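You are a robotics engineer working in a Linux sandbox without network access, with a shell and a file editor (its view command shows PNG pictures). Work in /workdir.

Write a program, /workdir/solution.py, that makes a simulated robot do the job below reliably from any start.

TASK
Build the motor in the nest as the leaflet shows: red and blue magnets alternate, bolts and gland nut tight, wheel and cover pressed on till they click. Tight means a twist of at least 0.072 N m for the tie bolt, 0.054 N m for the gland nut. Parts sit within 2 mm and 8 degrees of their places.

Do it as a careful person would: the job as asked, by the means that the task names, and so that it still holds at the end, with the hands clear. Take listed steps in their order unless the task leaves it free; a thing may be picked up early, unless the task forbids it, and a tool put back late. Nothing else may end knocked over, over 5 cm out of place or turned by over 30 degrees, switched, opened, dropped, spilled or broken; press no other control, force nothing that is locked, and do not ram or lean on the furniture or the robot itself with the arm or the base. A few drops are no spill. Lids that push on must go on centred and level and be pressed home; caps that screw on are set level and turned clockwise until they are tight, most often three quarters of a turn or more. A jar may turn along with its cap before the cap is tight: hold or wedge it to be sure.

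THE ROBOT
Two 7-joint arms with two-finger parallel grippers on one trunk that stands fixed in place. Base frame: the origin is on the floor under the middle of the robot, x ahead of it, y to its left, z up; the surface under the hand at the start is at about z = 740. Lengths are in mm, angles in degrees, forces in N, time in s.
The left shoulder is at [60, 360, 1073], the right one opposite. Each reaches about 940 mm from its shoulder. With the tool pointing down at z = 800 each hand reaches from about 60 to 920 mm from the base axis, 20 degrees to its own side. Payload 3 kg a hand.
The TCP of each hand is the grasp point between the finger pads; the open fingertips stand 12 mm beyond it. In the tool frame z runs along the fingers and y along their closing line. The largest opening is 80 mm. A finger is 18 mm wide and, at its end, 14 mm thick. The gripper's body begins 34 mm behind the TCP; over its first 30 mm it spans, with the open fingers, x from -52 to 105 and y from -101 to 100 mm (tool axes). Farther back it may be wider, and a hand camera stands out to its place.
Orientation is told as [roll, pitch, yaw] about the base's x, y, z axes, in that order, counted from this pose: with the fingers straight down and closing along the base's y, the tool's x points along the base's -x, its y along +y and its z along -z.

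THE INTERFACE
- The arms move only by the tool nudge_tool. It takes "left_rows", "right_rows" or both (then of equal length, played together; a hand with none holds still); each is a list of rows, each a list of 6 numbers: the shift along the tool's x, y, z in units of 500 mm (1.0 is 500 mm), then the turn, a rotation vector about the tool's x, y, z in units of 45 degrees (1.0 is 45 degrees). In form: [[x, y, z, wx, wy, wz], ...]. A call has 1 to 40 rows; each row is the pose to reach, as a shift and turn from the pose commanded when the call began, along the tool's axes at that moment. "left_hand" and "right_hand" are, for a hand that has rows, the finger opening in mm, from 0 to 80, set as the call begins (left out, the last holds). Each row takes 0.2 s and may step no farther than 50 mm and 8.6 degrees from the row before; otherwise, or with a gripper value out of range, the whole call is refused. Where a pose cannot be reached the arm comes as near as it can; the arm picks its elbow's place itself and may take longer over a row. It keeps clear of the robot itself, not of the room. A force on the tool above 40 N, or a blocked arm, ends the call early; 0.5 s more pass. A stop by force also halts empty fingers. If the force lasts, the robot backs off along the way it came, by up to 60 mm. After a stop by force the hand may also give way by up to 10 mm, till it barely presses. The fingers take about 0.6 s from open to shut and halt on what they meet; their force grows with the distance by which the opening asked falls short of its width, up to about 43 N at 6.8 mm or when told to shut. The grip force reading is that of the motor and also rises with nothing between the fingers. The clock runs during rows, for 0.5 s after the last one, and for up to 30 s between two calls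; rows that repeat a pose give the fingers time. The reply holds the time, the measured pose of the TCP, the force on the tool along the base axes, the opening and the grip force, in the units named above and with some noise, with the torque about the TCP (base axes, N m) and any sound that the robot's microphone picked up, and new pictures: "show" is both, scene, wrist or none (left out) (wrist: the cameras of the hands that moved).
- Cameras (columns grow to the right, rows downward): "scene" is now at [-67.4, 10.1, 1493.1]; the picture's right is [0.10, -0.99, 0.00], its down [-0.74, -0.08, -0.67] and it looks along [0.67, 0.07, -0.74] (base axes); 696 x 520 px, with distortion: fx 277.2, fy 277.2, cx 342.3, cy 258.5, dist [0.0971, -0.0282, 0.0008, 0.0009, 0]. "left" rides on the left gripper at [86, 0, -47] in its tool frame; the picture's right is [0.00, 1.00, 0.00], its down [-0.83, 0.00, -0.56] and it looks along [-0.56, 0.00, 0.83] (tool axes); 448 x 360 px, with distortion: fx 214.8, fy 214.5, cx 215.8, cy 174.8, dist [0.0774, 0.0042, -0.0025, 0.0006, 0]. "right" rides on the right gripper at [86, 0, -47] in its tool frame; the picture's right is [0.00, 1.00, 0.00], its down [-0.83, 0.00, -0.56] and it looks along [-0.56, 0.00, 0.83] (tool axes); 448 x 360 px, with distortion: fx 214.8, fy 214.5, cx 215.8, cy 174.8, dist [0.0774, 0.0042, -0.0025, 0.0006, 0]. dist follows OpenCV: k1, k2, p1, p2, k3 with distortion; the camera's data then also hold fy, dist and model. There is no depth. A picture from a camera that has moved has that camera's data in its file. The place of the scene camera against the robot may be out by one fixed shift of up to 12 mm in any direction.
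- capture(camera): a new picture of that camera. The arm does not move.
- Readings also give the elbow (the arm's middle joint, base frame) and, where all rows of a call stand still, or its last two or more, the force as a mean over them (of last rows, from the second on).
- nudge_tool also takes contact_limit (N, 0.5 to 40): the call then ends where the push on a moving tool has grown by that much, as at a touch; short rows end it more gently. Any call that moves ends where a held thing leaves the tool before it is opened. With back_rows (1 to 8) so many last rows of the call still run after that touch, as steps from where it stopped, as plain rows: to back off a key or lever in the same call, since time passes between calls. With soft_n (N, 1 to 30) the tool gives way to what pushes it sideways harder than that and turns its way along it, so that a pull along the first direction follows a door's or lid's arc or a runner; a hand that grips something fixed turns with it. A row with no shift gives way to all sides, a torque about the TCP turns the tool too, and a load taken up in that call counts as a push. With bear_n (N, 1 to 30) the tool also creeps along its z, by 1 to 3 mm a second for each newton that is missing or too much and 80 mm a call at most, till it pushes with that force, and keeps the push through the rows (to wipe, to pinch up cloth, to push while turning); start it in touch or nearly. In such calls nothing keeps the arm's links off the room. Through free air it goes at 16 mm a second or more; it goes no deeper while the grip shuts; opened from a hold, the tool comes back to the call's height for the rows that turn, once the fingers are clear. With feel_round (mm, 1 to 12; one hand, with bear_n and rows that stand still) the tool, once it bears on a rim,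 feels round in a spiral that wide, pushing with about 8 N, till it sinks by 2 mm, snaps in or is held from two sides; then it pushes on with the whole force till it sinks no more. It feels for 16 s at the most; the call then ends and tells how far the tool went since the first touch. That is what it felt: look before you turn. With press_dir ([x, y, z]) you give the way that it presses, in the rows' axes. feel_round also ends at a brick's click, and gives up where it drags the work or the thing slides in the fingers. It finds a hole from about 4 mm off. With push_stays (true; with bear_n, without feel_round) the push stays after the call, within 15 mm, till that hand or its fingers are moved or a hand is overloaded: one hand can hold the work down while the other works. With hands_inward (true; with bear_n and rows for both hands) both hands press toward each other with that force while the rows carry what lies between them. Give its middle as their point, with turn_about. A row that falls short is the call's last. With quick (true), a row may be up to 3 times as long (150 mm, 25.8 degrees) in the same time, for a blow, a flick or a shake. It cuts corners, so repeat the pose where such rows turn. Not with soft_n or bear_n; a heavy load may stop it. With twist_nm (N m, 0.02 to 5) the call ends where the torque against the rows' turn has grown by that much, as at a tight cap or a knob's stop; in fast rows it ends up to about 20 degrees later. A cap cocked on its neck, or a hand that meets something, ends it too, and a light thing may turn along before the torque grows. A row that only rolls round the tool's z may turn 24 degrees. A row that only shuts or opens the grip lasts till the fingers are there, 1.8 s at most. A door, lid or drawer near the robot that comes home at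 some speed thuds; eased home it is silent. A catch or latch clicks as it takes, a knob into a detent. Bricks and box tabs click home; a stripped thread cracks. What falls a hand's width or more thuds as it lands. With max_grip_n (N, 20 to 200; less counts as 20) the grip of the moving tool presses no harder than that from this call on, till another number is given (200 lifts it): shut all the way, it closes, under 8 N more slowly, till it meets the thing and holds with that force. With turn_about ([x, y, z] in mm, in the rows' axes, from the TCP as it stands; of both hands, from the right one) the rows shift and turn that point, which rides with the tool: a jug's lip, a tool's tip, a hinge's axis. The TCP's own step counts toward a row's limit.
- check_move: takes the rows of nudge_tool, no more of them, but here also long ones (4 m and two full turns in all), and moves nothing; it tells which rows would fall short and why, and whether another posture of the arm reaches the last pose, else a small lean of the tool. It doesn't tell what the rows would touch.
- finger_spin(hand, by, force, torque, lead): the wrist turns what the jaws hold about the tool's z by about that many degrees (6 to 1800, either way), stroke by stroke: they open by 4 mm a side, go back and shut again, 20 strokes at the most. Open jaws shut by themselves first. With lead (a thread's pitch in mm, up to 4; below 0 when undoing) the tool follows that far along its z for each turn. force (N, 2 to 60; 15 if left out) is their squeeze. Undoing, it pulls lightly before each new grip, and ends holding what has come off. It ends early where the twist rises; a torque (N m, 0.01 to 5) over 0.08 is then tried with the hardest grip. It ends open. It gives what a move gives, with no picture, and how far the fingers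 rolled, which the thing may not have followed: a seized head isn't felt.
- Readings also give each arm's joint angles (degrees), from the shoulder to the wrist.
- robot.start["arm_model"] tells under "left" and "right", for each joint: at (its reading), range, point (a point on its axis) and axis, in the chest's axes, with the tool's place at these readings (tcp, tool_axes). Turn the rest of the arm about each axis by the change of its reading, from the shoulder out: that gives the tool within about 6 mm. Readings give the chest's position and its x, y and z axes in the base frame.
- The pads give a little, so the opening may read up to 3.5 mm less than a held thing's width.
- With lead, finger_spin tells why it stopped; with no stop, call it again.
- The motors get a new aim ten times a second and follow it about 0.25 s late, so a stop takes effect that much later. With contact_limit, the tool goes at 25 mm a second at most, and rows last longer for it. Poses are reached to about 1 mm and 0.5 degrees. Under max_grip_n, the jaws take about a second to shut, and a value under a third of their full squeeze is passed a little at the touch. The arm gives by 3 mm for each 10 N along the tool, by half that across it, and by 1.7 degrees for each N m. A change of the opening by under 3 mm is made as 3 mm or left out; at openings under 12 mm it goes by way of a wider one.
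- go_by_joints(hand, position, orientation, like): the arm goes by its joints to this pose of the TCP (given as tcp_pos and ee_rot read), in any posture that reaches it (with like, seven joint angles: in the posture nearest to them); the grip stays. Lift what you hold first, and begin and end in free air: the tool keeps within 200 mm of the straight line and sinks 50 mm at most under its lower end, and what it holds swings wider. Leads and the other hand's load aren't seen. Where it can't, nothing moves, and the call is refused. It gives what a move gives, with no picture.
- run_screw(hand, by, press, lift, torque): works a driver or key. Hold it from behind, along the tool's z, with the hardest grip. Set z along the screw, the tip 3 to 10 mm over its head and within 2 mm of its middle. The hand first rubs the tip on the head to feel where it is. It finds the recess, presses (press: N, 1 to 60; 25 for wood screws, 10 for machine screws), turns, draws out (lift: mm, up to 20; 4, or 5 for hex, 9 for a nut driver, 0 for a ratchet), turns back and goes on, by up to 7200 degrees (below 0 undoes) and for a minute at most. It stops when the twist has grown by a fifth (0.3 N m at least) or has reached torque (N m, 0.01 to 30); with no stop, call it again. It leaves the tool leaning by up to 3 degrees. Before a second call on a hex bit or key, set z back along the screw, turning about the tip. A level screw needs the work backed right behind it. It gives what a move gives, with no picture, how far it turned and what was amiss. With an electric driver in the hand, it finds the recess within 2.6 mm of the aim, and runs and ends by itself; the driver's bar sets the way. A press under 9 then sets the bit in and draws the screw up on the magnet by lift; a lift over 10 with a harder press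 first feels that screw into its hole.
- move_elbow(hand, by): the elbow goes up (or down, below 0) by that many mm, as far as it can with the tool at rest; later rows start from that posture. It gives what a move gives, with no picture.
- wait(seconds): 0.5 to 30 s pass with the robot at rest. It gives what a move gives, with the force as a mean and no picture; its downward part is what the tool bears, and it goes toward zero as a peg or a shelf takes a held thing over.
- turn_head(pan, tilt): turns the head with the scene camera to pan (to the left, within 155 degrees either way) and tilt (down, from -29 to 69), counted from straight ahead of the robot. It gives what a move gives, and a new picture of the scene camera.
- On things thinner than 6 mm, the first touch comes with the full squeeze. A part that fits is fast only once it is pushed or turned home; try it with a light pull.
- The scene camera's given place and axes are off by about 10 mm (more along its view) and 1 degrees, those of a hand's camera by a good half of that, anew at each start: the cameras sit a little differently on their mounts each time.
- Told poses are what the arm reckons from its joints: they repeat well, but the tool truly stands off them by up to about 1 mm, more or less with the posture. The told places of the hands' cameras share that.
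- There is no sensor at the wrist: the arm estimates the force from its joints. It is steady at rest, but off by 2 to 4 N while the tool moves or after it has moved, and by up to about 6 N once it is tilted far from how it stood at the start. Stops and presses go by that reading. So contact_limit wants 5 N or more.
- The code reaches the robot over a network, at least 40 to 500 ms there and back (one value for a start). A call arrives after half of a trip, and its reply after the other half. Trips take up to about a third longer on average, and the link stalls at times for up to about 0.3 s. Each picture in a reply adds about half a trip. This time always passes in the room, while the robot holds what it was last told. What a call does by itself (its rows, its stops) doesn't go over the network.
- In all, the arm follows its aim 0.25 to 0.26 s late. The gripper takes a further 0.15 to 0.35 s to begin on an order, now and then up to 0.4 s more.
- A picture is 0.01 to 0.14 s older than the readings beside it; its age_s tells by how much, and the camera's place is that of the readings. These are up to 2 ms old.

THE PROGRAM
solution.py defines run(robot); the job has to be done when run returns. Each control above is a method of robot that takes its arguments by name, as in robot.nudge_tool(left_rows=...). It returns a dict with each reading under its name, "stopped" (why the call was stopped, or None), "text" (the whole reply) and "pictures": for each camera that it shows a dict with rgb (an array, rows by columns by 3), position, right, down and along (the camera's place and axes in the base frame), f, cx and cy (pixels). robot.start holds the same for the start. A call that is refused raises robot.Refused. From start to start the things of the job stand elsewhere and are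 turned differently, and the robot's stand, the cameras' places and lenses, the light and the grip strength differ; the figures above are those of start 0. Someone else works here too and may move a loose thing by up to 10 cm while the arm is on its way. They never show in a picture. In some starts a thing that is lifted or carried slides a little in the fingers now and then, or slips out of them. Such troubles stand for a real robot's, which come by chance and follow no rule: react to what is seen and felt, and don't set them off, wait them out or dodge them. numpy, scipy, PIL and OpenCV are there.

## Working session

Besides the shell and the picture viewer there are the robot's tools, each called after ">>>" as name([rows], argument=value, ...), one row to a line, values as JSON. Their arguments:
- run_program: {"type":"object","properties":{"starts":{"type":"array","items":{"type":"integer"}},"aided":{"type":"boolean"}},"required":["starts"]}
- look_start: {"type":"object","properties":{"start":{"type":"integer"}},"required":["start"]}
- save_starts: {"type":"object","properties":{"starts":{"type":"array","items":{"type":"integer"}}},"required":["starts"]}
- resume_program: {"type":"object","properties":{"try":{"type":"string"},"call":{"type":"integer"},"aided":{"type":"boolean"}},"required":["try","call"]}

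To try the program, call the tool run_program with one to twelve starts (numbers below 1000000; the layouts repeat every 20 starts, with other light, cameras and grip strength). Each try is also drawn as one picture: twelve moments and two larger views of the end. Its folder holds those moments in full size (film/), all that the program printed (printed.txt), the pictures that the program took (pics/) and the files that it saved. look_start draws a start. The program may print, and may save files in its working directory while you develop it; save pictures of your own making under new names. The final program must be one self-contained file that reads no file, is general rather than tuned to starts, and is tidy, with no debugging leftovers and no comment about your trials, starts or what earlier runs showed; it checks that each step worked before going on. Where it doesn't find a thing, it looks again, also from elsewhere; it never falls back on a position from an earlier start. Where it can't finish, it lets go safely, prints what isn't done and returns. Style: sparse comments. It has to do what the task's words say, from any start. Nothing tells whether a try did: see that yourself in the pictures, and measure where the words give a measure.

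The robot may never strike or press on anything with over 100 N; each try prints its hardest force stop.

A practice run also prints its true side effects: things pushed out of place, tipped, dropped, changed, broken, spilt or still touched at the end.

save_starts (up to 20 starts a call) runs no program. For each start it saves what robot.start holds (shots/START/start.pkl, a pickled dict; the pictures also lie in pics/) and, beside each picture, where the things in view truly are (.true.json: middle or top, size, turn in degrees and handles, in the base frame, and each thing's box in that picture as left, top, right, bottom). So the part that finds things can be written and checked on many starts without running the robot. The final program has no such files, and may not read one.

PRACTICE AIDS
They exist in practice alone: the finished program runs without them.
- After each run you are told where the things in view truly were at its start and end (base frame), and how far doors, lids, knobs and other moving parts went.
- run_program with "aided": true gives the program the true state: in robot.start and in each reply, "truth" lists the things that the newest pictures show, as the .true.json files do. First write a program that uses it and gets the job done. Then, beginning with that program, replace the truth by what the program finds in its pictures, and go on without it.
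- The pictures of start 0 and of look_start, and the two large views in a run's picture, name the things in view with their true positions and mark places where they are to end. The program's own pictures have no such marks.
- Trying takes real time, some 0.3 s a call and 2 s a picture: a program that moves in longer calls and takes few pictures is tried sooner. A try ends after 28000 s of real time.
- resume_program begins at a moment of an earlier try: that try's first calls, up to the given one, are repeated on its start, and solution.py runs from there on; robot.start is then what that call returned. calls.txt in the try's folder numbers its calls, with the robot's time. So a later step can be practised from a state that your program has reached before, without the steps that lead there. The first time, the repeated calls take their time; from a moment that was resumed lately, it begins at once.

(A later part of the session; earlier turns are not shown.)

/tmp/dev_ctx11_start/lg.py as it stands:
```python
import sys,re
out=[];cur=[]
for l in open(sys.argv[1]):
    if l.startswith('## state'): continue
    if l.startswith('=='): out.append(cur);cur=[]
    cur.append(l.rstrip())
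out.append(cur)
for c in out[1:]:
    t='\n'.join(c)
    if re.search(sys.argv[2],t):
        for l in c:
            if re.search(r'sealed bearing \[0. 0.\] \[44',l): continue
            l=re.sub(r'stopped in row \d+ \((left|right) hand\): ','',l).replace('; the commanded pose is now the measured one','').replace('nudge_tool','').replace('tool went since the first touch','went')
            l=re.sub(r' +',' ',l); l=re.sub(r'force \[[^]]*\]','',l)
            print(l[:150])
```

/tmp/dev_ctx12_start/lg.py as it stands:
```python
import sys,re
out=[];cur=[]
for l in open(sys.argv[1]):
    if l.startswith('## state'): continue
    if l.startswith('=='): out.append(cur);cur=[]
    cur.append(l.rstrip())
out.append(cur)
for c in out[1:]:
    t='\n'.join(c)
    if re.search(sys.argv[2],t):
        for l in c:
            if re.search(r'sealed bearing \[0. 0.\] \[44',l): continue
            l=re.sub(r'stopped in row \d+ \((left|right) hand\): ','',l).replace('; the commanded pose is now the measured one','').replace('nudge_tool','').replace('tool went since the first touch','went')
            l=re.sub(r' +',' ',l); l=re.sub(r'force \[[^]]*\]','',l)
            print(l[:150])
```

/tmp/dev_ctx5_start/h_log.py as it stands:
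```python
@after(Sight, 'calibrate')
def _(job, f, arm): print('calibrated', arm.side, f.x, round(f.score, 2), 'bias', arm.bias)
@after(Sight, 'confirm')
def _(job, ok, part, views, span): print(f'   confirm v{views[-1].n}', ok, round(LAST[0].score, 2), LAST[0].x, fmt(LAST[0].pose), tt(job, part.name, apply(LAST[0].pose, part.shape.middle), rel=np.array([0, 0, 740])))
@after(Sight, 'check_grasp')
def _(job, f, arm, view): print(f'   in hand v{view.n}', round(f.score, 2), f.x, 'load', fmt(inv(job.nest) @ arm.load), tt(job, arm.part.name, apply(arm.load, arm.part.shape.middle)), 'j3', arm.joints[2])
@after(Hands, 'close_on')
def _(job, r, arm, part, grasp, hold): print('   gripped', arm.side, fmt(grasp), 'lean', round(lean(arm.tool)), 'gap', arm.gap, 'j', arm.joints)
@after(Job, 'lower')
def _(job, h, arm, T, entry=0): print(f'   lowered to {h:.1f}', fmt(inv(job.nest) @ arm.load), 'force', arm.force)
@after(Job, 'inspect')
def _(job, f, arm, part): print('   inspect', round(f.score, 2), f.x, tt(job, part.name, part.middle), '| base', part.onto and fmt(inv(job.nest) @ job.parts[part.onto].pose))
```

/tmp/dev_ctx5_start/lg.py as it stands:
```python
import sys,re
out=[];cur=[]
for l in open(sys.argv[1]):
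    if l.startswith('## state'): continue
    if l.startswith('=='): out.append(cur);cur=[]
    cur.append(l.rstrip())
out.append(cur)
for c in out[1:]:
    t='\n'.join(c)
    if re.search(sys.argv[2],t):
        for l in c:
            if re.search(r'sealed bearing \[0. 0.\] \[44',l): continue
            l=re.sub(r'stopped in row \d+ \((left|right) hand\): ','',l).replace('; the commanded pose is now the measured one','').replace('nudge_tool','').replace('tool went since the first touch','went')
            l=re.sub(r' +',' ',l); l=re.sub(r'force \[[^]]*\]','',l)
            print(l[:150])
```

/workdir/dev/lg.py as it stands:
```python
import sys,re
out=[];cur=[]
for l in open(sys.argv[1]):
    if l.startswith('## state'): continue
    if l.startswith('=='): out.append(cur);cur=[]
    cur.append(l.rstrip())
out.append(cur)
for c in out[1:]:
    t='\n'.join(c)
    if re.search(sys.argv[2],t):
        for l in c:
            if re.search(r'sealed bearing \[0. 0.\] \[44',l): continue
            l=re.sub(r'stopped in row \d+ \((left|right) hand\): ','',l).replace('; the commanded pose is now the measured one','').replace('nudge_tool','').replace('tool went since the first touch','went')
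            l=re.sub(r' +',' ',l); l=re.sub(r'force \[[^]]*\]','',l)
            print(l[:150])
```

```bash
cd /workdir; python3 dev/lg.py runs/037_start342/log.txt '== fit bolt 1' | head -50; echo; python3 dev/lg.py runs/037_start346/log.txt '== fit bolt 4' | head -60;  echo; python3 dev/lg.py runs/037_start356/log.txt '== fit bolt 4' | head -70
```

```text
== fit bolt 1 t=1816
 confirm v507 True 0.71 [-0.43 0.37 -0.07 -0.1 -0.04 -0. ] (104.6,-91.7,3.9 y-0.0 t0.1) TRUE[104, -91, 39] z4..74 y-90 t0
 confirm v508 True 0.56 [-0.02 0.25 -0.02 0. -0.01 0. ] (105.6,-92.4,3.9 y0.0 t0.1) TRUE[104, -91, 39] z4..74 y-90 t0
 confirm v508 True 0.53 [ 0.02 0.01 -0.65 0.02 -0.26 0.01] (105.8,-91.7,3.3 y0.0 t0.3) TRUE[104, -91, 39] z4..74 y-90 t0
 gripped right (0.0,0.1,55.7 y90.0 t180.0) lean 0 cost 13 gap 3.2 j [ 8. 72. 18. 44. -19. 65. -68.]
 [513 ] heard: thud
DROPPED bolt 1 row 9 of 18 at (62.7,-31.0,137.7 y-24.1 t0.2)
 confirm v518 False 0.27 [-0.19 0.45 -0.32 0.2 -0.05 -0.02] (23.7,22.1,46.7 y-0.4 t0.2)
 recognise v520 200 0.68 (122.3,16.3,2.6 y-54.1 t88.3) TRUE[142, -12, 3] z-4..10 y-152 t88
 FOUND bolt 1 (122.3,16.3,2.6 y-54.1 t88.3) TRUE[142, -12, 3] z-4..10 y-152 t88
 STROKE bolt 1 (122.3,16.3,2.6 y-54.1 t88.3) (17, array([-0.59, 0.81, -0. ])) 91
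 confirm v523 True 0.79 [ 0.77 0.99 0.1 0.33 -0.47 -0.21] (99.7,-306.4,5.1 y-0.2 t0.6)
 confirm v524 True 0.73 [ 0.3 -0.78 0.02 -0.17 -0.03 0.71] (100.0,-307.4,5.2 y0.5 t0.5)
 confirm v524 True 0.72 [ 0.03 -0.67 0.37 -0.15 -0.06 0.53] (99.8,-307.3,5.5 y0.3 t0.6)
 gripped right (-0.1,0.0,198.6 y0.0 t179.9) lean 0 cost 3 gap 42.0 j [-3. 46. 5. 68. -4. 66. 1.]
 in hand v528 0.7 0 [ 0.03 0.06 0.58 0.19 -0.08 0.04] load (187.6,-15.3,40.0 y0.6 t16.0)
 confirm v528 True 0.52 [ 0.34 -0.44 0.02 -0. -0. -0.17] (118.7,14.9,2.6 y-54.2 t88.3) TRUE[142, -12, 3] z-4..10 y-152 t88
 STROKE bolt 1 (118.7,14.9,2.6 y-54.2 t88.3) None 94
 in hand v529 0.73 0 [ 0.06 0.08 0.51 0.23 -0.09 0.08] load (100.5,-306.9,78.5 y-0.0 t0.2)
 lowered to 0.7 (100.5,-306.3,5.7 y-0.1 t0.2) 
 sunk [0. 0. 0.7]
 confirm v533 True 0.72 [-1.07 -0.8 -0.02 -0.36 0.18 -0.25] (100.6,-307.5,5.0 y-0.2 t0.4)
no hand can get at the bolt 1
 STROKE bolt 1 (118.7,14.9,2.6 y-54.2 t88.3) None 84
no hand can get at the bolt 1
 STROKE bolt 1 (118.7,14.9,2.6 y-54.2 t88.3) None 84
no hand can get at the bolt 1
 STROKE bolt 1 (118.7,14.9,2.6 y-54.2 t88.3) None 84
no hand can get at the bolt 1

== fit bolt 4 t=993
 confirm v321 True 0.74 [-0.59 -0.08 -0.01 -0.07 0.02 0. ] (105.4,-199.1,4.0 y0.0 t0.1) TRUE[104, -199, 39] z4..74 y-90 t0
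 confirm v322 True 0.54 [-0. -0.32 -0.04 0.04 -0.02 0. ] (105.4,-197.4,3.9 y0.0 t0.0) TRUE[104, -199, 39] z4..74 y-90 t0
 confirm v322 True 0.68 [-0.24 0.27 -0.55 0.15 0.01 -0. ] (105.1,-198.8,3.4 y0.0 t0.1) TRUE[104, -199, 39] z4..74 y-90 t0
 gripped right (0.2,0.2,55.2 y45.0 t180.0) lean 0 cost 10 gap 3.2 j [ 23. 40. -4. 103. 5. 37. -29.]
DROPPED bolt 4 row 7 of 23 at (85.4,-156.3,65.1 y22.0 t0.1)
 confirm v332 False 0.15 [ 0.73 -0.03 0.1 0.01 0.09 -0. ] (108.7,-202.0,4.1 y-0.0 t0.1)
 recognise v334 163 0.59 (76.6,-121.3,2.4 y83.6 t88.1) TRUE[79, -87, 3] z-4..10 y166 t88
 FOUND bolt 4 (76.6,-121.3,2.4 y83.6 t88.1) TRUE[79, -87, 3] z-4..10 y166 t88
 STROKE bolt 4 (76.6,-121.3,2.4 y83.6 t88.1) (0, array([-0.11, -0.99, -0. ])) 71
 confirm v337 True 0.86 [ 0.34 0.07 -0.01 0.07 -0.46 0.09] (100.2,-306.8,5.0 y0.1 t0.5)
 confirm v338 True 0.8 [-0.82 -0.46 0.14 -0.05 0.04 0.07] (100.3,-307.3,5.2 y0.2 t0.4)
 confirm v338 True 0.81 [-0.03 -0.32 0.44 0. -0. 0.42] (100.2,-307.1,5.5 y0.5 t0.5)
 gripped right (0.3,0.0,198.7 y-0.0 t179.8) lean 0 cost 2 gap 41.8 j [ 12. 20. -2. 111. 1. 49. 9.]
 in hand v342 0.78 0 [ 0.07 0.01 0.01 0.14 -0.64 0.02] load (125.1,-86.6,82.6 y0.3 t0.0)
 confirm v342 True 0.66 [-0.45 -1.25 -0.03 0.02 -0. -0.38] (76.9,-117.5,2.3 y83.2 t88.1) TRUE[79, -87, 3] z-4..10 y166 t88
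 STROKE bolt 4 (76.9,-117.5,2.3 y83.2 t88.1) (0, array([-0.12, -0.99, -0. ])) 76
 in hand v347 0.77 0 [ 0.08 0.01 0.04 0.1 -0.65 -0.01] load (123.0,-100.6,82.4 y-0.2 t0.4)
 confirm v347 False 0.34 [ 0.51 -0.23 0.01 -0.01 -0. 1.32] (92.1,-136.1,2.3 y84.6 t88.1) TRUE[78, -102, 3] z-4..10 y163 t88
 in hand v348 0.75 0 [ 0.05 0.01 0.02 0.13 -0.6 -0.09] load (99.8,-305.3,78.9 y-0.2 t0.1)
 [350 ] row 1 (right): touch
 lowered to 0.2 (99.5,-306.7,5.2 y0.3 t0.1) 
 sunk [-0.3 -0.4 0.2]
 confirm v353 True 0.8 [ 1.52 0.02 -0.19 -0.07 -1.08 0.36] (100.6,-307.1,4.9 y0.4 t1.1)
 recognise v360 178 0.56 (73.4,-136.0,2.3 y81.3 t88.2) TRUE[78, -102, 3] z-4..10 y163 t88
 FOUND bolt 4 (73.4,-136.0,2.3 y81.3 t88.2) TRUE[78, -102, 3] z-4..10 y163 t88
 confirm v363 True 0.74 [-0.62 -0.96 -0.09 -0.04 0.01 0.18] (73.9,-133.0,2.3 y-98.5 t88.3) TRUE[78, -102, 3] z-4..10 y163 t88
 confirm v364 True 0.62 [ 0.29 -0.82 -0.02 0. 0. -0.65] (74.8,-132.8,2.2 y-99.1 t88.3) TRUE[78, -102, 3] z-4..10 y163 t88
 confirm v364 True 0.58 [-0.62 -1.47 0.8 0.27 -0.04 -0.28] (74.1,-133.4,2.9 y-98.8 t88.0) TRUE[78, -102, 3] z-4..10 y163 t88
 [367 ] row 4 (right): the held thing left the tool
the bolt 4 was not gripped well
 STROKE bolt 4 (74.1,-133.4,2.9 y-98.8 t88.0) None 63
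 confirm v370 True 0.45 [-0.62 -0.11 -0.02 -0.02 0. 1.17] (74.2,-139.7,2.9 y-97.6 t88.0) TRUE[77, -112, 3] z-4..10 y166 t88
 confirm v371 True 0.65 [-0.16 -0.4 -0.05 -0.01 -0. 0.88] (74.6,-144.1,2.8 y-96.7 t88.0) TRUE[77, -112, 3] z-4..10 y166 t88
 confirm v372 True 0.56 [ 0.08 -0.66 -0.07 -0.02 0. -0.09] (74.6,-143.8,2.8 y-96.8 t88.0) TRUE[77, -112, 3] z-4..10 y166 t88
 confirm v373 True 0.65 [-0.34 -0.27 -0.06 -0. 0. -0.37] (74.0,-147.0,2.7 y-97.2 t88.0) TRUE[77, -112, 3] z-4..10 y166 t88
 confirm v373 True 0.56 [ 0.16 -0.62 -0.04 -0.01 0. -0.27] (74.6,-143.4,2.8 y-97.1 t88.1) TRUE[77, -112, 3] z-4..10 y166 t88
the bolt 4 was not gripped well
 STROKE bolt 4 (74.6,-143.4,2.8 y-97.1 t88.1) None 79
 confirm v379 False 0.26 [ 0.57 0.06 -0. 0.01 -0. 0.02] (76.2,-150.3,2.7 y-97.1 t88.0) TRUE[75, -143, 3] z-4..10 y165 t88
the bolt 4 is not where it was
 recognise v386 199 0.56 (71.8,-177.5,2.5 y82.6 t88.4) TRUE[75, -143, 3] z-4..10 y165 t88
 FOUND bolt 4 (71.8,-177.5,2.5 y82.6 t88.4) TRUE[75, -143, 3] z-4..10 y165 t88
 STROKE bolt 4 (71.8,-177.5,2.5 y82.6 t88.4) (0, array([-0.13, -0.99, -0. ])) 74
 confirm v389 True 0.85 [ 0.23 0.32 -0.05 0.12 -0.04 0.01] (100.9,-306.5,4.9 y0.4 t1.1)
 confirm v390 True 0.79 [-0.55 -0.17 0.1 -0.13 -0.01 0.11] (101.4,-306.9,5.0 y0.5 t1.1)
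 confirm v390 True 0.81 [ 0.14 -0.17 -0.03 -0.11 -0.08 -0.04] (101.2,-306.9,4.9 y0.3 t1.2)
 gripped right (0.4,-0.0,198.4 y-0.0 t179.7) lean 2 cost 3 gap 41.8 j [ 10. 19. 0. 113. -0. 46. 10.]
 in hand v394 0.76 0 [ 0.07 -0.02 -0.01 0.31 0.05 -0.16] load (144.4,-173.0,27.5 y-24.9 t0.4)
 confirm v394 True 0.65 [ 0.13 0.07 -0.01 0.02 -0. 0.37] (71.2,-177.5,2.5 y83.0 t88.4) TRUE[75, -143, 3] z-4..10 y165 t88
 STROKE bolt 4 (71.2,-177.5,2.5 y83.0 t88.4) (0, array([-0.12, -0.99, -0. ])) 82
 in hand v399 0.77 0 [ 0.07 -0.01 -0.02 0.28 0.03 -0.11] load (144.3,-181.8,28.3 y-15.1 t0.3)
 confirm v399 True 0.72 [-0.44 0.32 -0.01 0.02 -0. 0.25] (70.6,-199.0,2.4 y83.3 t88.4) TRUE[74, -164, 3] z-4..10 y165 t88
 STROKE bolt 4 (70.6,-199.0,2.4 y83.3 t88.4) (0, array([-0.81, 0.59, 0. ])) 89
 in hand v404 0.77 0 [ 0.08 -0.01 -0.02 0.25 0.01 -0.06] load (101.6,-164.7,82.7 y-15.1 t0.3)
 confirm v404 True 0.47 [-0.53 -1.87 -0.02 0.01 -0. 1.46] (56.4,-194.7,2.4 y84.7 t88.4) TRUE[59, -163, 3] z-4..11 y-176 t88
 STROKE bolt 4 (56.4,-194.7,2.4 y84.7 t88.4) (0, array([-1., 0., 0.])) 97
 in hand v409 0.76 0 [ 0.08 -0.01 -0.04 0.23 -0. -0.13] load (84.4,-170.7,83.0 y-15.0 t0.3)
 confirm v409 False 0.26 [-0.4 -0.26 -0.01 0. -0. 0.45] (40.9,-190.9,2.4 y85.2 t88.4) TRUE[43, -165, 3] z-4..11 y10 t88
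 in hand v410 0.76 0 [ 0.06 0. -0.07 0.18 0.02 -0.13] load (100.1,-306.7,78.8 y-0.2 t0.1)

== fit bolt 4 t=1301
 confirm v423 True 0.56 [ 0.09 -0.24 -0.04 0.08 -0.03 0. ] (104.1,-200.2,4.0 y0.0 t0.1) TRUE[106, -200, 39] z4..74 y-90 t0
 confirm v424 True 0.55 [ 0.06 -0.42 0.04 -0.02 0.1 0. ] (104.1,-198.6,4.0 y0.0 t0.1) TRUE[106, -200, 39] z4..74 y-90 t0
 confirm v424 True 0.5 [ 0.01 0.44 -0.07 0.08 0.05 0. ] (104.1,-198.7,3.9 y0.0 t0.2) TRUE[106, -200, 39] z4..74 y-90 t0
 gripped right (0.2,-0.3,55.5 y-60.0 t180.0) lean 0 cost 3 gap 3.2 j [ 26. 38. -16. 109. 17. 36. 59.]
DROPPED bolt 4 row 8 of 19 at (69.2,-121.7,94.0 y6.8 t0.3)
 recognise v435 245 0.55 (53.0,-100.7,8.0 y140.6 t88.1) TRUE[27, -79, 6] z-4..16 y-128 t83
 FOUND bolt 4 (53.0,-100.7,8.0 y140.6 t88.1) TRUE[27, -79, 6] z-4..16 y-128 t83
 confirm v439 True 0.61 [ 0.12 0.38 -0.01 0.01 0.02 -1.45] (52.6,-101.0,8.0 y-40.8 t88.1) TRUE[27, -79, 6] z-4..16 y-128 t83
 confirm v440 True 0.77 [ 0.5 0.13 -0.07 -0.03 -0.04 1.08] (52.5,-99.3,7.9 y-39.7 t88.2) TRUE[27, -79, 6] z-4..16 y-128 t83
 confirm v440 True 0.6 [0.24 0.22 0.08 0.24 0.28 0.56] (53.0,-100.5,7.8 y-40.3 t87.8) TRUE[27, -79, 6] z-4..16 y-128 t83
 gripped right (5.5,0.0,10.0 y180.0 t94.9) lean 3 cost 32 gap 2.5 j [ 13. 39. 7. 115. -16. 26. -106.]
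 [444 ] row 5 (right): the held thing left the tool
the bolt 4 slipped out of the right hand
 confirm v449 False 0.26 [ 0.3 0.03 -0.1 -0.34 0.27 0.08] (23.0,-23.4,46.6 y0.8 t0.4)
 recognise v451 216 0.58 (45.2,-96.9,0.9 y140.6 t81.8) TRUE[20, -76, 6] z-4..16 y-131 t83
 FOUND bolt 4 (45.2,-96.9,0.9 y140.6 t81.8) TRUE[20, -76, 6] z-4..16 y-131 t83
 STROKE bolt 4 (45.2,-96.9,0.9 y140.6 t81.8) (0, array([-0.95, -0.31, 0. ])) 23
 confirm v454 True 0.78 [-0.26 0.67 0.04 0.25 0.34 -0.34] (99.2,-306.1,5.0 y-0.4 t0.5)
 confirm v455 True 0.74 [ 0.07 -0.69 -0.1 -0.36 -0.16 0.5 ] (99.6,-307.5,5.0 y0.1 t0.6)
 confirm v455 True 0.74 [-0.07 -0.36 -0.1 -0.17 0.03 0.58] (99.1,-306.8,4.9 y0.2 t0.6)
 gripped right (-0.0,0.0,198.9 y-0.0 t179.9) lean 0 cost 3 gap 41.9 j [ 13. 20. -13. 112. 6. 49. -3.]
 in hand v459 0.66 0 [ 0.1 0.01 -0.06 0.71 0.17 -0.06] load (70.7,-75.1,29.4 y0.1 t0.1)
 confirm v459 True 0.58 [ 0.38 -0.15 -0.01 0.01 0.01 -0.25] (49.5,-100.2,0.9 y140.3 t81.8) TRUE[20, -76, 6] z-4..16 y-131 t83
 STROKE bolt 4 (49.5,-100.2,0.9 y140.3 t81.8) (0, array([-0.31, -0.95, 0. ])) 25
 in hand v464 0.67 0 [ 0.15 0.08 0.04 0.71 0.01 -0.02] load (68.6,-94.0,29.5 y0.0 t0.3)
 confirm v464 False 0.31 [-0.39 -0. 0. 0. -0.01 1.52] (32.1,-108.5,0.9 y141.9 t81.8) TRUE[9, -91, 3] z-4..10 y-109 t88
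 in hand v465 0.7 0 [ 0.14 0.06 0.02 0.69 0.07 -0. ] load (99.6,-306.3,79.1 y0.1 t0.2)
 lowered to -0.1 (100.1,-306.6,4.9 y-0.4 t0.1) 
 sunk [-0.1 -0.2 -0.1]
 confirm v469 True 0.76 [ 0.14 -0.96 0.02 -0.7 -0.06 -1.86] (100.2,-307.5,5.0 y-0.3 t0.7)
 recognise v475 284 0.62 (39.4,-106.9,2.4 y152.3 t88.2) TRUE[9, -91, 3] z-4..10 y-109 t88
 FOUND bolt 4 (39.4,-106.9,2.4 y152.3 t88.2) TRUE[9, -91, 3] z-4..10 y-109 t88
 confirm v478 True 0.74 [ 0.93 -0.88 -0.09 -0.02 -0.04 -0.02] (39.4,-106.8,2.4 y-27.8 t88.3) TRUE[9, -91, 3] z-4..10 y-109 t88
 confirm v479 True 0.76 [ 0.38 -0.25 -0.08 -0.02 -0.04 0.53] (38.9,-105.7,2.3 y-27.2 t88.3) TRUE[9, -91, 3] z-4..10 y-109 t88
 confirm v479 True 0.6 [ 1.39 -0.74 0.5 -0.04 -0.08 0.47] (39.9,-106.3,2.9 y-27.3 t88.3) TRUE[9, -91, 3] z-4..10 y-109 t88
 gripped right (10.3,-0.0,7.0 y180.0 t94.9) lean 3 cost 44 gap 2.5 j [ 9. 38. 11. 118. -23. 24. -115.]
 [485 ] the left forearm leant on something, up to 37 N | row 5 (left): the arm was blocked (forearm on something outside)
 [486 ] the left forearm leant on something, up to 19 N | row 3 (left): the arm was blocked (forearm on something outside)
 [487 ] the left forearm leant on something, up to 29 N | row 2 (left): the arm was blocked (forearm on something outside)
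 [488 ] the left forearm leant on something, up to 31 N | row 2 (left): the arm was blocked
 [489 ] the left forearm leant on something, up to 33 N | row 2 (left): the arm was blocked (forearm on something outside)
the left arm cannot get clear
 [490 ] the left forearm leant on something, up to 29 N
 [491 ] the left forearm leant on something, up to 22 N
 [492 ] the left forearm leant on something, up to 21 N
 ASIDE (-159.5,25.8,1.6 y-90.1 t88.5)
 [493 ] the left forearm leant on something, up to 40 N | hardest press of base, trunk or arm so far: 35 N | row 2 (left): the arm was blocked (forear
 [494 ] the left forearm leant on something, up to 42 N | row 3 (left): the arm was blocked (forearm on something outside)
the left arm cannot get clear
 [495 ] the left forearm leant on something, up to 35 N | row 2 (left): the arm was blocked (forearm on something outside)
 [496 ] the left forearm leant on something, up to 34 N | row 2 (left): the arm was blocked (forearm on something outside)
 [497 go_by_joints] the left forearm leant on something, up to 27 N | stopped (left): the arm was blocked
 [499 ] right hand out of reach, approached as far as the arm can: row 13 (row 13: the arm would meet the other arm; short by 2.0 mm and 3.0 degrees)
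the right arm was stopped on its way (fell short)
```

```bash
cd /workdir; cat dev/v3_arm.py dev/v4_bench.py
```

```text
# ---------------------------------------------------------------- arms

TABLE = 740.0
MOUNT = pose(85.8, 0, -47.3) @ pose(yaw=90, roll=-34.27)
WRIST_BACK, WRIST_OUT, UPPER_ARM, FOREARM, STRETCH = 207.0, 88.0, 326.6, 392.8, 712.0

# The hand in the tool's frame.
PALM = Shape(Slab(box(22, 101), -64, -34), Slab(box(11, 20, -41), -64, -34), Slab(box(18, 16, 88), -75, -33),
             Slab(box(25, 8, 47), -80, -58))
CUFF = Shape(Slab(box(32, 103), -105, -64), Slab(box(11, 20, -41), -105, -64), Slab(Disc(50), -265, -105))
HAND_SKIN = np.vstack([PALM.skin(11), CUFF.skin(30)])

# The wrist and the forearm's underside: back along the forearm, toward the robot's middle, up.
WRIST_SKIN = np.array([(x, y, z) for y in range(-68, 137, 34) for x, z in Disc(61).p[::2]]
                      + [(x, y, z) for x, low, high in ((45, -20, 135), (85, 0, 125), (125, -10, 110), (165, -50, 90), (210, -60, 70))
                         for y, z in zip(np.linspace(low, high, 5), (-30, -56, -60, -56, -30))])


@functools.lru_cache(None)
def fingers(gap, grown=0.0):
    steps = ((9, 0, 14.6, 6, 12), (9, 0, 18, -6, 6), (9.5, 4, 21, -14, -6), (10.5, 4, 26, -34, -14))
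    return Shape(*(Slab(box(a + grown, (outer - inner) / 2 + grown, 0, side * (gap + inner + outer) / 2), z0, z1 + grown / 2)
                   for side in (-1, 1) for a, inner, outer, z0, z1 in steps))


def hand_at(T, gap):
    return [(shape, T) for shape in (fingers(round(gap), 1.0), PALM, CUFF)]


def heading(T):
    return yaw_of(T @ DOWN)


def lean(T):
    return tilt_of(T @ DOWN)


class Trouble(Exception):
    """A step did not go as it should; it may be tried again."""


class Arm:
    """One arm. Its poses are in the frame that its camera's reported place defines."""

    def __init__(self, robot, side):
        self.robot, self.side = robot, side
        self.sign = 1 if side == "left" else -1
        start = robot.start
        model = start["arm_model"][side]
        chest, axes = np.array(start["chest position"]), np.array(start["chest axes"])
        self.pivots, self.axes = chest + model["point"] @ axes, model["axis"] @ axes
        self.zero, self.limits, self.shoulder = np.array(model["at"]), np.array(model["range"]).T, self.pivots[0]
        self.end = pose(*chest + model["tcp"] @ axes)
        self.end[:3, :3] = Rotation.from_matrix((model["tool_axes"] @ axes).T).as_matrix()
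        self.home = pose(360, self.sign * 380, 1090) @ DOWN
        self.fix, self.shift, self.bias = np.eye(4), np.zeros(3), np.zeros(3)
        self.part = self.grasp = self.taken = self.hold = None
        self.clicks, self.cramped = 0, False
        self.read(start)
        self.aim = self.told.copy()
        self.opening = self.gap

    def read(self, reply):
        key = self.side + "_"
        roll, pitch, yaw = reply[key + "ee_rot"]
        self.told = pose(*reply[key + "tcp_pos"], yaw, roll, pitch) @ DOWN
        self.force = np.array(reply[key + "contact_force"], float)
        self.gap, self.joints = reply[key + "finger_gap"], np.array(reply[key + "joint angles"])
        self.reply = reply
        self.clicks += any("heard" in line and ("click" in line or "snap" in line) for line in reply["text"].splitlines())
        return reply

    @property
    def tool(self):
        return shifted(self.told, *-self.bias)

    @property
    def target(self):
        return shifted(self.aim, *-self.bias)

    @property
    def load(self):
        """The pose of the part in the hand."""
        return self.tool @ inv(self.grasp)

    def chain(self, joints):
        """The tool's pose and the joints' pivots and axes at these angles."""
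        turns = Rotation.from_rotvec(self.axes * (joints - self.zero)[:, None], degrees=True).as_matrix()
        T, pivots, axes = np.eye(4), [], []
        for turn, pivot, axis in zip(turns, self.pivots, self.axes):
            pivots.append(apply(T, pivot))
            axes.append(T[:3, :3] @ axis)
            T = T @ np.block([[turn, (pivot - turn @ pivot)[:, None]], [0, 0, 0, 1]])
        return T @ self.end, np.array(pivots), np.array(axes)

    def posture(self, T):
        """Joint angles for this pose with the elbow well up, or None."""
        joints = easy = np.array([-self.sign * self.bearing(T), 10, 0, 115, 0, 60, np.clip(self.swing(T), -190, 100)])
        stiff = 0.002 * np.array([0.3, 0.1, 2.0, 0.1, 0.5, 0.1, 0.02])
        for _ in range(40):
            now, pivots, axes = self.chain(joints)
            J = np.vstack([np.radians(np.cross(axes, now[:3, 3] - pivots)).T, 4 * axes.T])
            error = np.r_[T[:3, 3] - now[:3, 3], 4 * untwist(T @ inv(now))[3:]]
            step = np.linalg.solve(J.T @ J + np.diag(stiff + 0.02), J.T @ error + stiff * (easy - joints))
            joints = np.clip(joints + step / max(1, np.abs(step).max() / 25), self.limits[0] + 6, self.limits[1] - 6)
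            if np.abs(step).max() < 0.3:
                break
        return joints if np.linalg.norm(error) < 3 else None

    def bearing(self, T):
        return np.degrees(np.arctan2(T[..., 1, 3] - self.shoulder[1], T[..., 0, 3] - self.shoulder[0]))

    def swing(self, T):
        """The last joint's angle for this pose, about: it can go from -209 to 119."""
        return wrap(self.sign * (heading(T) - self.bearing(T)) + 45) - 45

    def wrist(self, T):
        axis = T[..., :3, 2]
        centre = T[..., :3, 3] - WRIST_BACK * axis
        return centre + WRIST_OUT * square_to(self.shoulder - centre, axis)

    def stretch(self, T):
        return np.linalg.norm(self.wrist(T) - self.shoulder, axis=-1)

    def forearm(self, wrist):
        """The way from the wrist back along the forearm, with the elbow up."""
        d = self.shoulder - wrist
        far = np.linalg.norm(d, axis=-1, keepdims=True)
        angle = np.arccos(np.clip((FOREARM ** 2 + far ** 2 - UPPER_ARM ** 2) / (2 * FOREARM * far), -1, 1)) + np.radians(12.1)
        return d / far * np.cos(angle) + square_to(UP, d / far) * np.sin(angle)

    def bend(self, T):
        """The sixth joint's angle for this pose with the elbow up, about: it can go down to -33."""
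        wrist, axis = self.wrist(T), T[..., :3, 2]
        out = unit((wrist - self.shoulder) * (1, 1, 0))
        hand, arm = (np.arctan2((way * out).sum(-1), way[..., 2]) for way in (axis, -self.forearm(wrist)))
        aside = np.abs((axis * np.cross(UP, out)).sum(-1))
        return np.where(aside > 0.7, 90 * aside, wrap(np.degrees(hand - arm)))

    def strain(self, T):
        """How awkward the pose is for this arm; endless where it is out of reach."""
        stretch, swing, across = self.stretch(T), np.abs(self.swing(T) + 45), -self.sign * T[..., 1, 3]
        cost = (0.4 * np.maximum(0, stretch - 690) + 0.004 * stretch + 0.015 * np.abs(self.swing(T))
                + 0.1 * np.maximum(0, swing - 128) + 0.02 * np.maximum(0, across))
        free = (across < 110 + 0.6 * np.maximum(0, T[..., 0, 3] - 430)) & (self.bend(T) > -28)
        return np.where((stretch > 195) & (stretch < STRETCH) & (swing < 152) & free, cost, np.inf)

    def body(self, poses):
        """Points on the hand, the wrist and the forearm."""
        poses = np.asarray(poses)
        axis, wrist = poses[:, :3, 2], self.wrist(poses)
        centre = poses[:, :3, 3] - WRIST_BACK * axis
        bent = (self.bend(poses) > 20)[:, None]
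        for _ in range(2):
            wrist = np.where(bent, centre + WRIST_OUT * square_to(self.forearm(wrist), axis), wrist)
        inward = self.sign * unit(np.cross(wrist - centre, axis))
        back = square_to(self.forearm(wrist), inward)
        frame = np.stack([back, inward, self.sign * np.cross(back, inward)], 1)
        return np.concatenate([spread(poses, HAND_SKIN), wrist[:, None] + WRIST_SKIN @ frame], 1)

    def drawn_in(self, T, spare=4.0):
        """The pose, moved level toward the shoulder as far as the reach demands."""
        back = unit(np.r_[self.shoulder[:2] - T[:2, 3], 0])
        for _ in range(3):
            T = shifted(T, *back * max(0.0, self.stretch(T) - STRETCH + spare))
        return T

    def leaned(self, T, pivot, spare=6.0):
        """The pose, leaned about the pivot toward the shoulder as far as the reach demands."""
        axis = unit(np.cross(UP, self.shoulder - pivot))
        for angle in np.arange(0, 45, 0.5):
            P = about(pivot, axis * angle) @ T
            if self.stretch(P) < STRETCH - spare:
                break
        return P

    def between(self, A, B, step=40.0, turn=7.5):
        """Poses from A to B, turning the way that the wrist allows."""
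        spin = self.sign * (self.swing(B) - self.swing(A)) + self.bearing(B) - self.bearing(A)
        lean_a, lean_b = (untwist(pose(yaw=-heading(T)) @ T @ DOWN)[3:] for T in (A, B))
        if abs(wrap(spin)) < 12:
            spin = wrap(spin)
        angle = abs(spin) * (1 + np.radians(max(lean(A), lean(B))) / 3) + np.linalg.norm(lean_b - lean_a)
        n = int(max(1, np.ceil(np.linalg.norm(B[:3, 3] - A[:3, 3]) / step), np.ceil(angle / turn)))
        return [pose(*A[:3, 3] + s * (B[:3, 3] - A[:3, 3]), heading(A) + s * spin)
                @ twist(np.r_[0, 0, 0, lean_a + s * (lean_b - lean_a)]) @ DOWN for s in np.arange(1, n + 1) / n]

    def call(self, name, **arguments):
        """A control that leaves the arm where it has come to."""
        try:
            reply = self.read(getattr(self.robot, name)(hand=self.side, **arguments))
        except self.robot.Refused:
            self.read(self.robot.wait(seconds=0.5))
            raise
        finally:
            self.aim = self.told.copy()
        self.check_hold()
        return reply

    def play(self, poses, gap=None, rest=0, show=False, **options):
        """Runs through the poses; returns the reason if the arm was stopped on the way."""
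        poses = [shifted(T, *self.bias) for T in poses]
        poses += [poses[-1]] * rest
        if gap is not None:
            self.opening = options[self.side + "_hand"] = float(np.clip(gap, 0, 80))
        stopped = None
        while poses and not stopped:
            steps = [untwist(inv(self.aim) @ T) for T in poses[:40]]
            n = next((i for i, s in enumerate(steps) if np.linalg.norm(s[3:]) > 120), len(steps))
            if show and n == len(poses):
                options["show"] = "wrist"
            options[self.side + "_rows"] = [[float(v) for v in np.r_[s[:3] / 500, s[3:] / 45]] for s in steps[:n]]
            stopped = self.read(self.robot.nudge_tool(**options))["stopped"]
            options.pop(self.side + "_hand", None)
            self.aim, poses = poses[n - 1], poses[n:]
            miss = untwist(inv(self.aim) @ self.told)
            if not stopped and (np.linalg.norm(miss[:3]) > 16 or np.linalg.norm(miss[3:]) > 8) and "bear_n" not in options:
                stopped, self.cramped = "fell short", True
        if stopped or "bear_n" in options:
            self.aim = self.told.copy()
        elif rest >= 2 and np.linalg.norm(self.force) < 5 and "contact_limit" not in options:
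            self.aim = self.aim @ twist(miss * (0.8, 0.8, 0.8, 0.5, 0.5, 0.5))
        self.check_hold()
        return stopped

    def check_hold(self):
        if self.part and (self.gap < max(1.0, 0.3 * self.hold.width) or "left the tool" in (self.reply["stopped"] or "")):
            part, self.part = self.part, None
            part.pose, part.lost = self.load, True
            raise Trouble(f"the {part.name} slipped out of the {self.side} hand")

    def move(self, T, step=40.0, **options):
        return self.play(self.between(self.target, T, step), **options)

    def swing_to(self, T):
        """Goes to T by the joints, which also puts the elbow up again."""
        goal = shifted(T, *self.bias)
        angles = Rotation.from_matrix((goal @ DOWN)[:3, :3]).as_euler("xyz", degrees=True)
        like, self.cramped = self.posture(T), False
        return self.call("go_by_joints", position=goal[:3, 3].tolist(), orientation=angles.tolist(),
                         **({} if like is None else {"like": like.tolist()}))["stopped"]

    def lift_elbow(self):
        """Brings the elbow up again where it has drifted to a side."""
        pivots = self.chain(self.joints)[1]
        axis, out = unit(pivots[5] - pivots[0]), pivots[3] - pivots[0]
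        out -= axis * (out @ axis)
        droop, aim = np.linalg.norm(out) * np.hypot(*axis[:2]) - out[2], self.aim
        if droop > (40 if self.part else 12):
            self.call("move_elbow", by=float(droop))
            self.aim = aim

    def grip(self, gap, rest=3, **options):
        return self.play([self.target], gap=gap, rest=rest, **options)

    def bear(self, force, rest, **options):
        """Pushes straight down with that force, then eases off. What is over 30 N is added only if no click has come."""
        way, clicks = {"press_dir": (-self.aim[2, :3]).tolist()} if lean(self.aim) > 2 else {}, self.clicks
        self.play([self.target], rest=rest, bear_n=min(force, 30), **way, **options)
        if force > 30 and self.clicks == clicks:
            self.play([shifted(self.target, z=(30 - force) / 3)], rest=2)
        self.play([self.target], rest=4, bear_n=3, **way)

    def view(self):
        """The picture that came with the last reply, or a new one."""
        if self.side not in (self.reply.get("pictures") or {}):
            self.play([self.target], rest=2, show=True)
        view = View(self.reply["pictures"][self.side], self.fix, self.shift)
        view.tool = view.told @ inv(MOUNT)
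        view.blockers = [(fingers(round(self.gap), 1.0), view.tool)]
        self.bias += 0.7 * (self.told[:3, 3] - view.tool[:3, 3] - self.bias)
        return view


# ---------------------------------------------------------------- moving about the bench

class Bench:
    """What is known to stand where, and moves that keep clear of it."""

    def __init__(self, robot):
        self.robot = robot
        self.arms = [Arm(robot, "left"), Arm(robot, "right")]
        self.parts = kit()
        self.nest = self.leaflet = None

    def other(self, arm):
        return self.arms[arm is self.arms[0]]

    def things(self, *without):
        return [(shape, self.nest) for shape in FIXTURES] + [
            (p.shape, p.pose) for p in self.parts.values() if p.pose is not None and p not in without]

    def props(self):
        return [(PROPS, self.nest), (LEAFLET, self.nest @ pose(180) if self.leaflet is None else self.leaflet)]

    def around(self, point, *without):
        return [(shape, T) for shape, T in self.things(*without) if shape.distance(apply(inv(T), point)) < 130]

    def goal(self, part):
        """Where the part belongs, judged from the part that it goes onto."""
        T = self.nest @ part.seat
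        if part.onto:
            base = self.parts[part.onto]
            seat = self.nest @ base.seat
            turn = yaw_of(inv(seat) @ base.pose)
            B = base.pose @ pose(yaw=-turn + (wrap(turn, base.period) if base.period else 0))
            T = shifted(B, z=seat[2, 3] - B[2, 3]) @ inv(base.seat) @ part.seat
        return T

    def rise(self, points, side, above, *without):
        """How far each set of points has to rise to clear all things by these margins."""
        x, y, z = np.moveaxis(points, -1, 0)
        need = TABLE + above - z
        low, high = points.min((0, 1)), points.max((0, 1))
        for shape, T in self.things(*without) + self.props() + [(WALLS, self.nest)]:
            for slab in shape.slabs:
                corners = apply(T, slab.points)
                a, b = corners.min(0) - side, corners.max(0) + (side, side, above)
                if (b < low).any() or (a[:2] > high[:2]).any():
                    continue
                near = (z < b[2]) & (x > a[0]) & (x < b[0]) & (y > a[1]) & (y < b[1])
                if near.any():
                    near[near] = hull(corners).outside(points[near]) < side
                    need[near] = np.maximum(need[near], b[2] - z[near])
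        return need.max(-1)

    def bulk(self, arm, poses, gap):
        """Points on the hand, its fingers and its load at these poses."""
        points = [fingers(round(gap)).skin(8)]
        if arm.part:
            points.append(apply(inv(arm.grasp), arm.part.shape.skin(8)))
        return np.concatenate([arm.body(poses), spread(poses, np.vstack(points))], 1)

    def route(self, arm, T, gap):
        """Rows that go up, across and down to T; a load is carried no higher than it must be."""
        A = arm.target
        line = np.array([A] + arm.between(A, T, 10.0, 2.5))
        floor = 25 if arm.part or apart(A, T) < 130 else 135
        poses, z = line, line[:, 2, 3].copy()
        if arm.part and apart(A, T) > 60:
            z[1:-1] = z.min()
        along = np.linspace(0, max(apart(A, T), 4.0 * len(line)), len(line))
        fall = np.maximum(0, np.abs(along[:, None] - along) - 20)
        for _ in range(3):
            poses = np.array([arm.drawn_in(shifted(P, z=h - P[2, 3]), 0) for P, h in zip(line, z)])
            points = self.bulk(arm, poses, gap)
            need = np.maximum(self.rise(points, 12, 14), TABLE + floor - points[..., 2].min(1))
            if arm.part:
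                need = np.maximum(need, self.rise(spread(poses @ inv(arm.grasp), arm.part.shape.points), 28, 20))
            z = ((z + np.maximum(need, 0))[None] - fall).max(1)
            z = np.minimum(np.maximum.accumulate(z), np.maximum.accumulate(z[::-1])[::-1])
            if need.max() < 1:
                break
        if z.max() > max(TABLE + 480, A[2, 3] + 1, T[2, 3] + 1):
            raise Trouble(f"the {arm.side} hand has no free way")
        poses = [arm.drawn_in(shifted(P, z=h - P[2, 3]), 0) for P, h in zip(line, z)]
        step = 30.0 if arm.part else 45.0
        rows = arm.between(A, poses[0], step / 2) + poses[:1] if z[0] > A[2, 3] + 1 else [A]
        for P, following in zip(poses, poses[1:] + [None]):
            jump = following is not None and untwist(inv(rows[-1]) @ following)
            if following is None or np.linalg.norm(jump[:3]) > step or np.linalg.norm(jump[3:]) > 7.7:
                rows += arm.between(rows[-1], P, 48.0, 8.4)
        return rows + (poses[-1:] * 2 + arm.between(poses[-1], T, step / 2) if z[-1] > T[2, 3] + 1 else [T])

    def travel(self, arm, T, gap=None, **options):
        arm.lift_elbow()
        gap = None if arm.part else gap
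        rows = self.route(arm, T, max(arm.gap, gap or 0))
        if gap is not None and gap > arm.opening + 1:
            rows = self.clear_first(arm, rows, gap)
        stopped = arm.play(rows, gap=gap, **options)
        if stopped:
            raise Trouble(f"the {arm.side} arm was stopped on its way ({stopped})")

    def clear_first(self, arm, rows, gap):
        """Plays the rows up to where the fingers have room to open that far, and returns the rest."""
        tight = self.rise(spread([arm.target] + rows, fingers(round(gap)).skin(8)), 4, 4) > 0
        n = min(int(np.argmin(tight)), len(rows) - 1)
        if n:
            arm.play(rows[:n])
        return rows[n:]

    def stand_back(self):
        for arm in self.arms:
            arm.move(shifted(arm.target, z=max(0, 1085 - arm.target[2, 3])), gap=80)
            arm.swing_to(arm.home)

    def send_home(self, arm):
        hang = max(0, apply(inv(arm.grasp), arm.part.shape.points)[:, 2].max() - 12) if arm.part else 0
        home = shifted(arm.home, z=hang)
        if arm.cramped or np.abs(untwist(inv(home) @ arm.tool)).max() > 20:
            if arm.target[2, 3] < 1040 + hang:
                above = arm.drawn_in(pose(*arm.target[:2, 3], 1060 + hang, heading(arm.target)) @ DOWN, 15)
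                if arm.play(self.route(arm, above, arm.gap)):
                    arm.move(shifted(arm.target, z=above[2, 3] - arm.target[2, 3]))
            if arm.tool[2, 3] < 1020 + hang:
                raise Trouble(f"the {arm.side} arm cannot get clear")
            arm.swing_to(home)

    def look(self, arm, T, gap=None):
        if arm.cramped or abs(arm.joints[2]) > 70:
            self.send_home(arm)
        self.travel(arm, T, gap, rest=3, show=True)
        return arm.view()

    def viewpoint(self, arm, point, facing, height=115.0, slant=22.0, *without):
        """A free pose in reach from which the camera sees the point from about that direction and height."""
        poses, costs, things = [], [], self.around(point, *without)
        for turn, extra, less in itertools.product((0, 25, -25, 50, -50, 90, -90), (0, 25, 55, 100, 160), (0, 0.7 * slant)):
            h = height + extra
            ahead = MOUNT[0, 3] - h * np.tan(np.radians(slant - less))
            T = arm.leaned(pose(*point, facing + turn) @ pose(ahead, 0, h + MOUNT[2, 3]) @ DOWN, point)
            poses.append(T)
            costs.append(0.6 * abs(turn) + 0.4 * extra + 0.5 * less + 0.3 * lean(T) + 0.5 * arm.strain(T))
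        costs = np.where(self.rise(self.bulk(arm, poses, 80), 15, 16) > 0, np.inf, costs)
        order = [i for i in np.argsort(costs) if np.isfinite(costs[i])]
        if not order:
            raise Trouble(f"the {arm.side} hand cannot get a view")
        open_ones = (i for i in order if unhidden(np.array([point]), (poses[i] @ MOUNT)[:3, 3], things)[0])
        return poses[next(open_ones, order[0])]

    def sideways(self, arm, T):
        """The direction square to the pose's that leaves the wrist most room."""
        return heading(T) - arm.sign * 90 * np.sign(arm.swing(T) + 45)
```

```bash
cd /workdir; sed -n '482,500p' runs/037_start356/calls.txt | cut -c1-330; cat dev/h_log.py | head -50
```

```text
482 1525.8 s nudge_tool
483 1536.6 s nudge_tool
484 1544.6 s nudge_tool
485 1546.8 s nudge_tool
486 1547.9 s nudge_tool
487 1548.7 s nudge_tool
488 1549.6 s nudge_tool
489 1550.4 s nudge_tool
490 1554.0 s nudge_tool
491 1555.3 s nudge_tool
492 1557.3 s nudge_tool
493 1561.0 s nudge_tool
494 1562.0 s nudge_tool
495 1565.9 s nudge_tool
496 1566.9 s nudge_tool
497 1568.6 s go_by_joints
498 1569.4 s nudge_tool
499 1572.6 s nudge_tool
500 1573.8 s nudge_tool
def rel(job, T): return fmt(inv(job.nest) @ T)
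def nm(job, part, T=None): return tt(job, part.name, apply(part.pose if T is None else T, part.shape.middle))
@after(Sight, 'calibrate')
def _(job, f, arm): print('calibrated', arm.side, untwist(arm.fix), 'bias', arm.bias, fmt(job.nest))
@after(Sight, 'survey')
def _(job, r):
    for p in job.parts.values():
        if p.home is None: print('   found', p.name, rel(job, p.pose), [t['centre'] - job.nest[:3, 3].round() for k, t in job.robot.truth.items() if k.endswith(tn(p.name))][:1])
@after(Sight, 'confirm')
def _(job, ok, part, views, span, least=0, keep=False): print(f'   confirm v{views[-1].n}', ok, round(LAST[0].score, 2), LAST[0].x, rel(job, LAST[0].pose), nm(job, part, LAST[0].pose))
@after(Sight, 'check_grasp')
def _(job, ok, arm, view, doubt=0): f, slid = job.verdict; print(f'   in hand v{view.n}', round(f.score, 2), 'SLID' if f in slid else round(max([0] + [s.score for s in slid]), 2), f.x, 'load', rel(job, arm.load), nm(job, arm.part, arm.load))
@after(Sight, 'recognise')
def _(job, f, part, views, cloud, upright):
    if not upright: print(f'   recognise v{views[0].n}', len(cloud), round(f.score, 2), rel(job, f.pose), nm(job, part, f.pose))
@after(Sight, 'find')
def _(job, r, part): print('   FOUND', part.name, rel(job, part.pose), nm(job, part))
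@after(Sight, 'redness')
def _(job, r, *a): print('   redness', round(r, 2))
@after(Hands, 'close_on')
def _(job, r, part, at, plan): arm = plan.arm; print('   gripped', arm.side, fmt(arm.grasp), 'lean', round(lean(arm.tool)), 'cost', round(plan.cost), 'gap', arm.gap, 'j', arm.joints.round())
@after(Planner, 'stroke')
def _(job, r, part, arm, grasp, known): print('   STROKE', part.name, rel(job, part.pose), r and (round(lean(r[0])), r[1]), len(known))
@after(Hands, 'set_aside')
def _(job, r, arm): print('   ASIDE', rel(job, arm.load))
@after(Hands, 'hand_over')
def _(job, r, arm): print('   HANDED', r and rel(job, job.other(arm).load))
@after(Hands, 'sight_held')
def _(job, T, arm, views): print(f'   held v{views[0].n}', round(LAST[0].score, 2), untwist(inv(arm.load) @ T), 'leans', lean(arm.tool).round(), lean(job.other(arm).tool).round(), rel(job, T), nm(job, arm.part, T))
@after(Job, 'lower')
def _(job, h, arm, T, entry=0): print(f'   lowered to {h:.1f}', rel(job, arm.load), 'force', arm.force)
@after(Job, 'sink')
def _(job, ok, arm, T): print('   sunk' if ok else '   MISSED', (arm.tool - T)[:3, 3].round(1))
@after(Job, 'press')
def _(job, h, arm, part, force): print(f'   pressed {h:.1f}')
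@after(Job, 'inspect')
def _(job, ok, arm, part):
    if part.shape is MAGNET: return print(f'   inspect v{job.robot.n}', ok, nm(job, part), '| base', rel(job, job.parts['rotor'].pose))
    s, a = job.verdict[:2]
    print(f'   inspect v{job.robot.n}', ok, round(s.score, 2), s.x, '| rival', round(a.score, 2), rel(job, a.pose), nm(job, part), '| base', part.onto and rel(job, job.parts[part.onto].pose))
_persist = Job.persist
def persist(job, step, *a, **k):
    print('==', step.__name__, a[0].name if a else '', f't={job.robot.t:.0f}'); job.robot.limit = job.robot.t + 450
    r = _persist(job, step, *a, **k)
    if r and a: a[0].fitted = True
    job.done = getattr(job, 'done', 0) + bool(r and a); job.verdict = None
    snapshot(job, 'ok' if r else 'FAILED'); return r
Job.persist = persist
```

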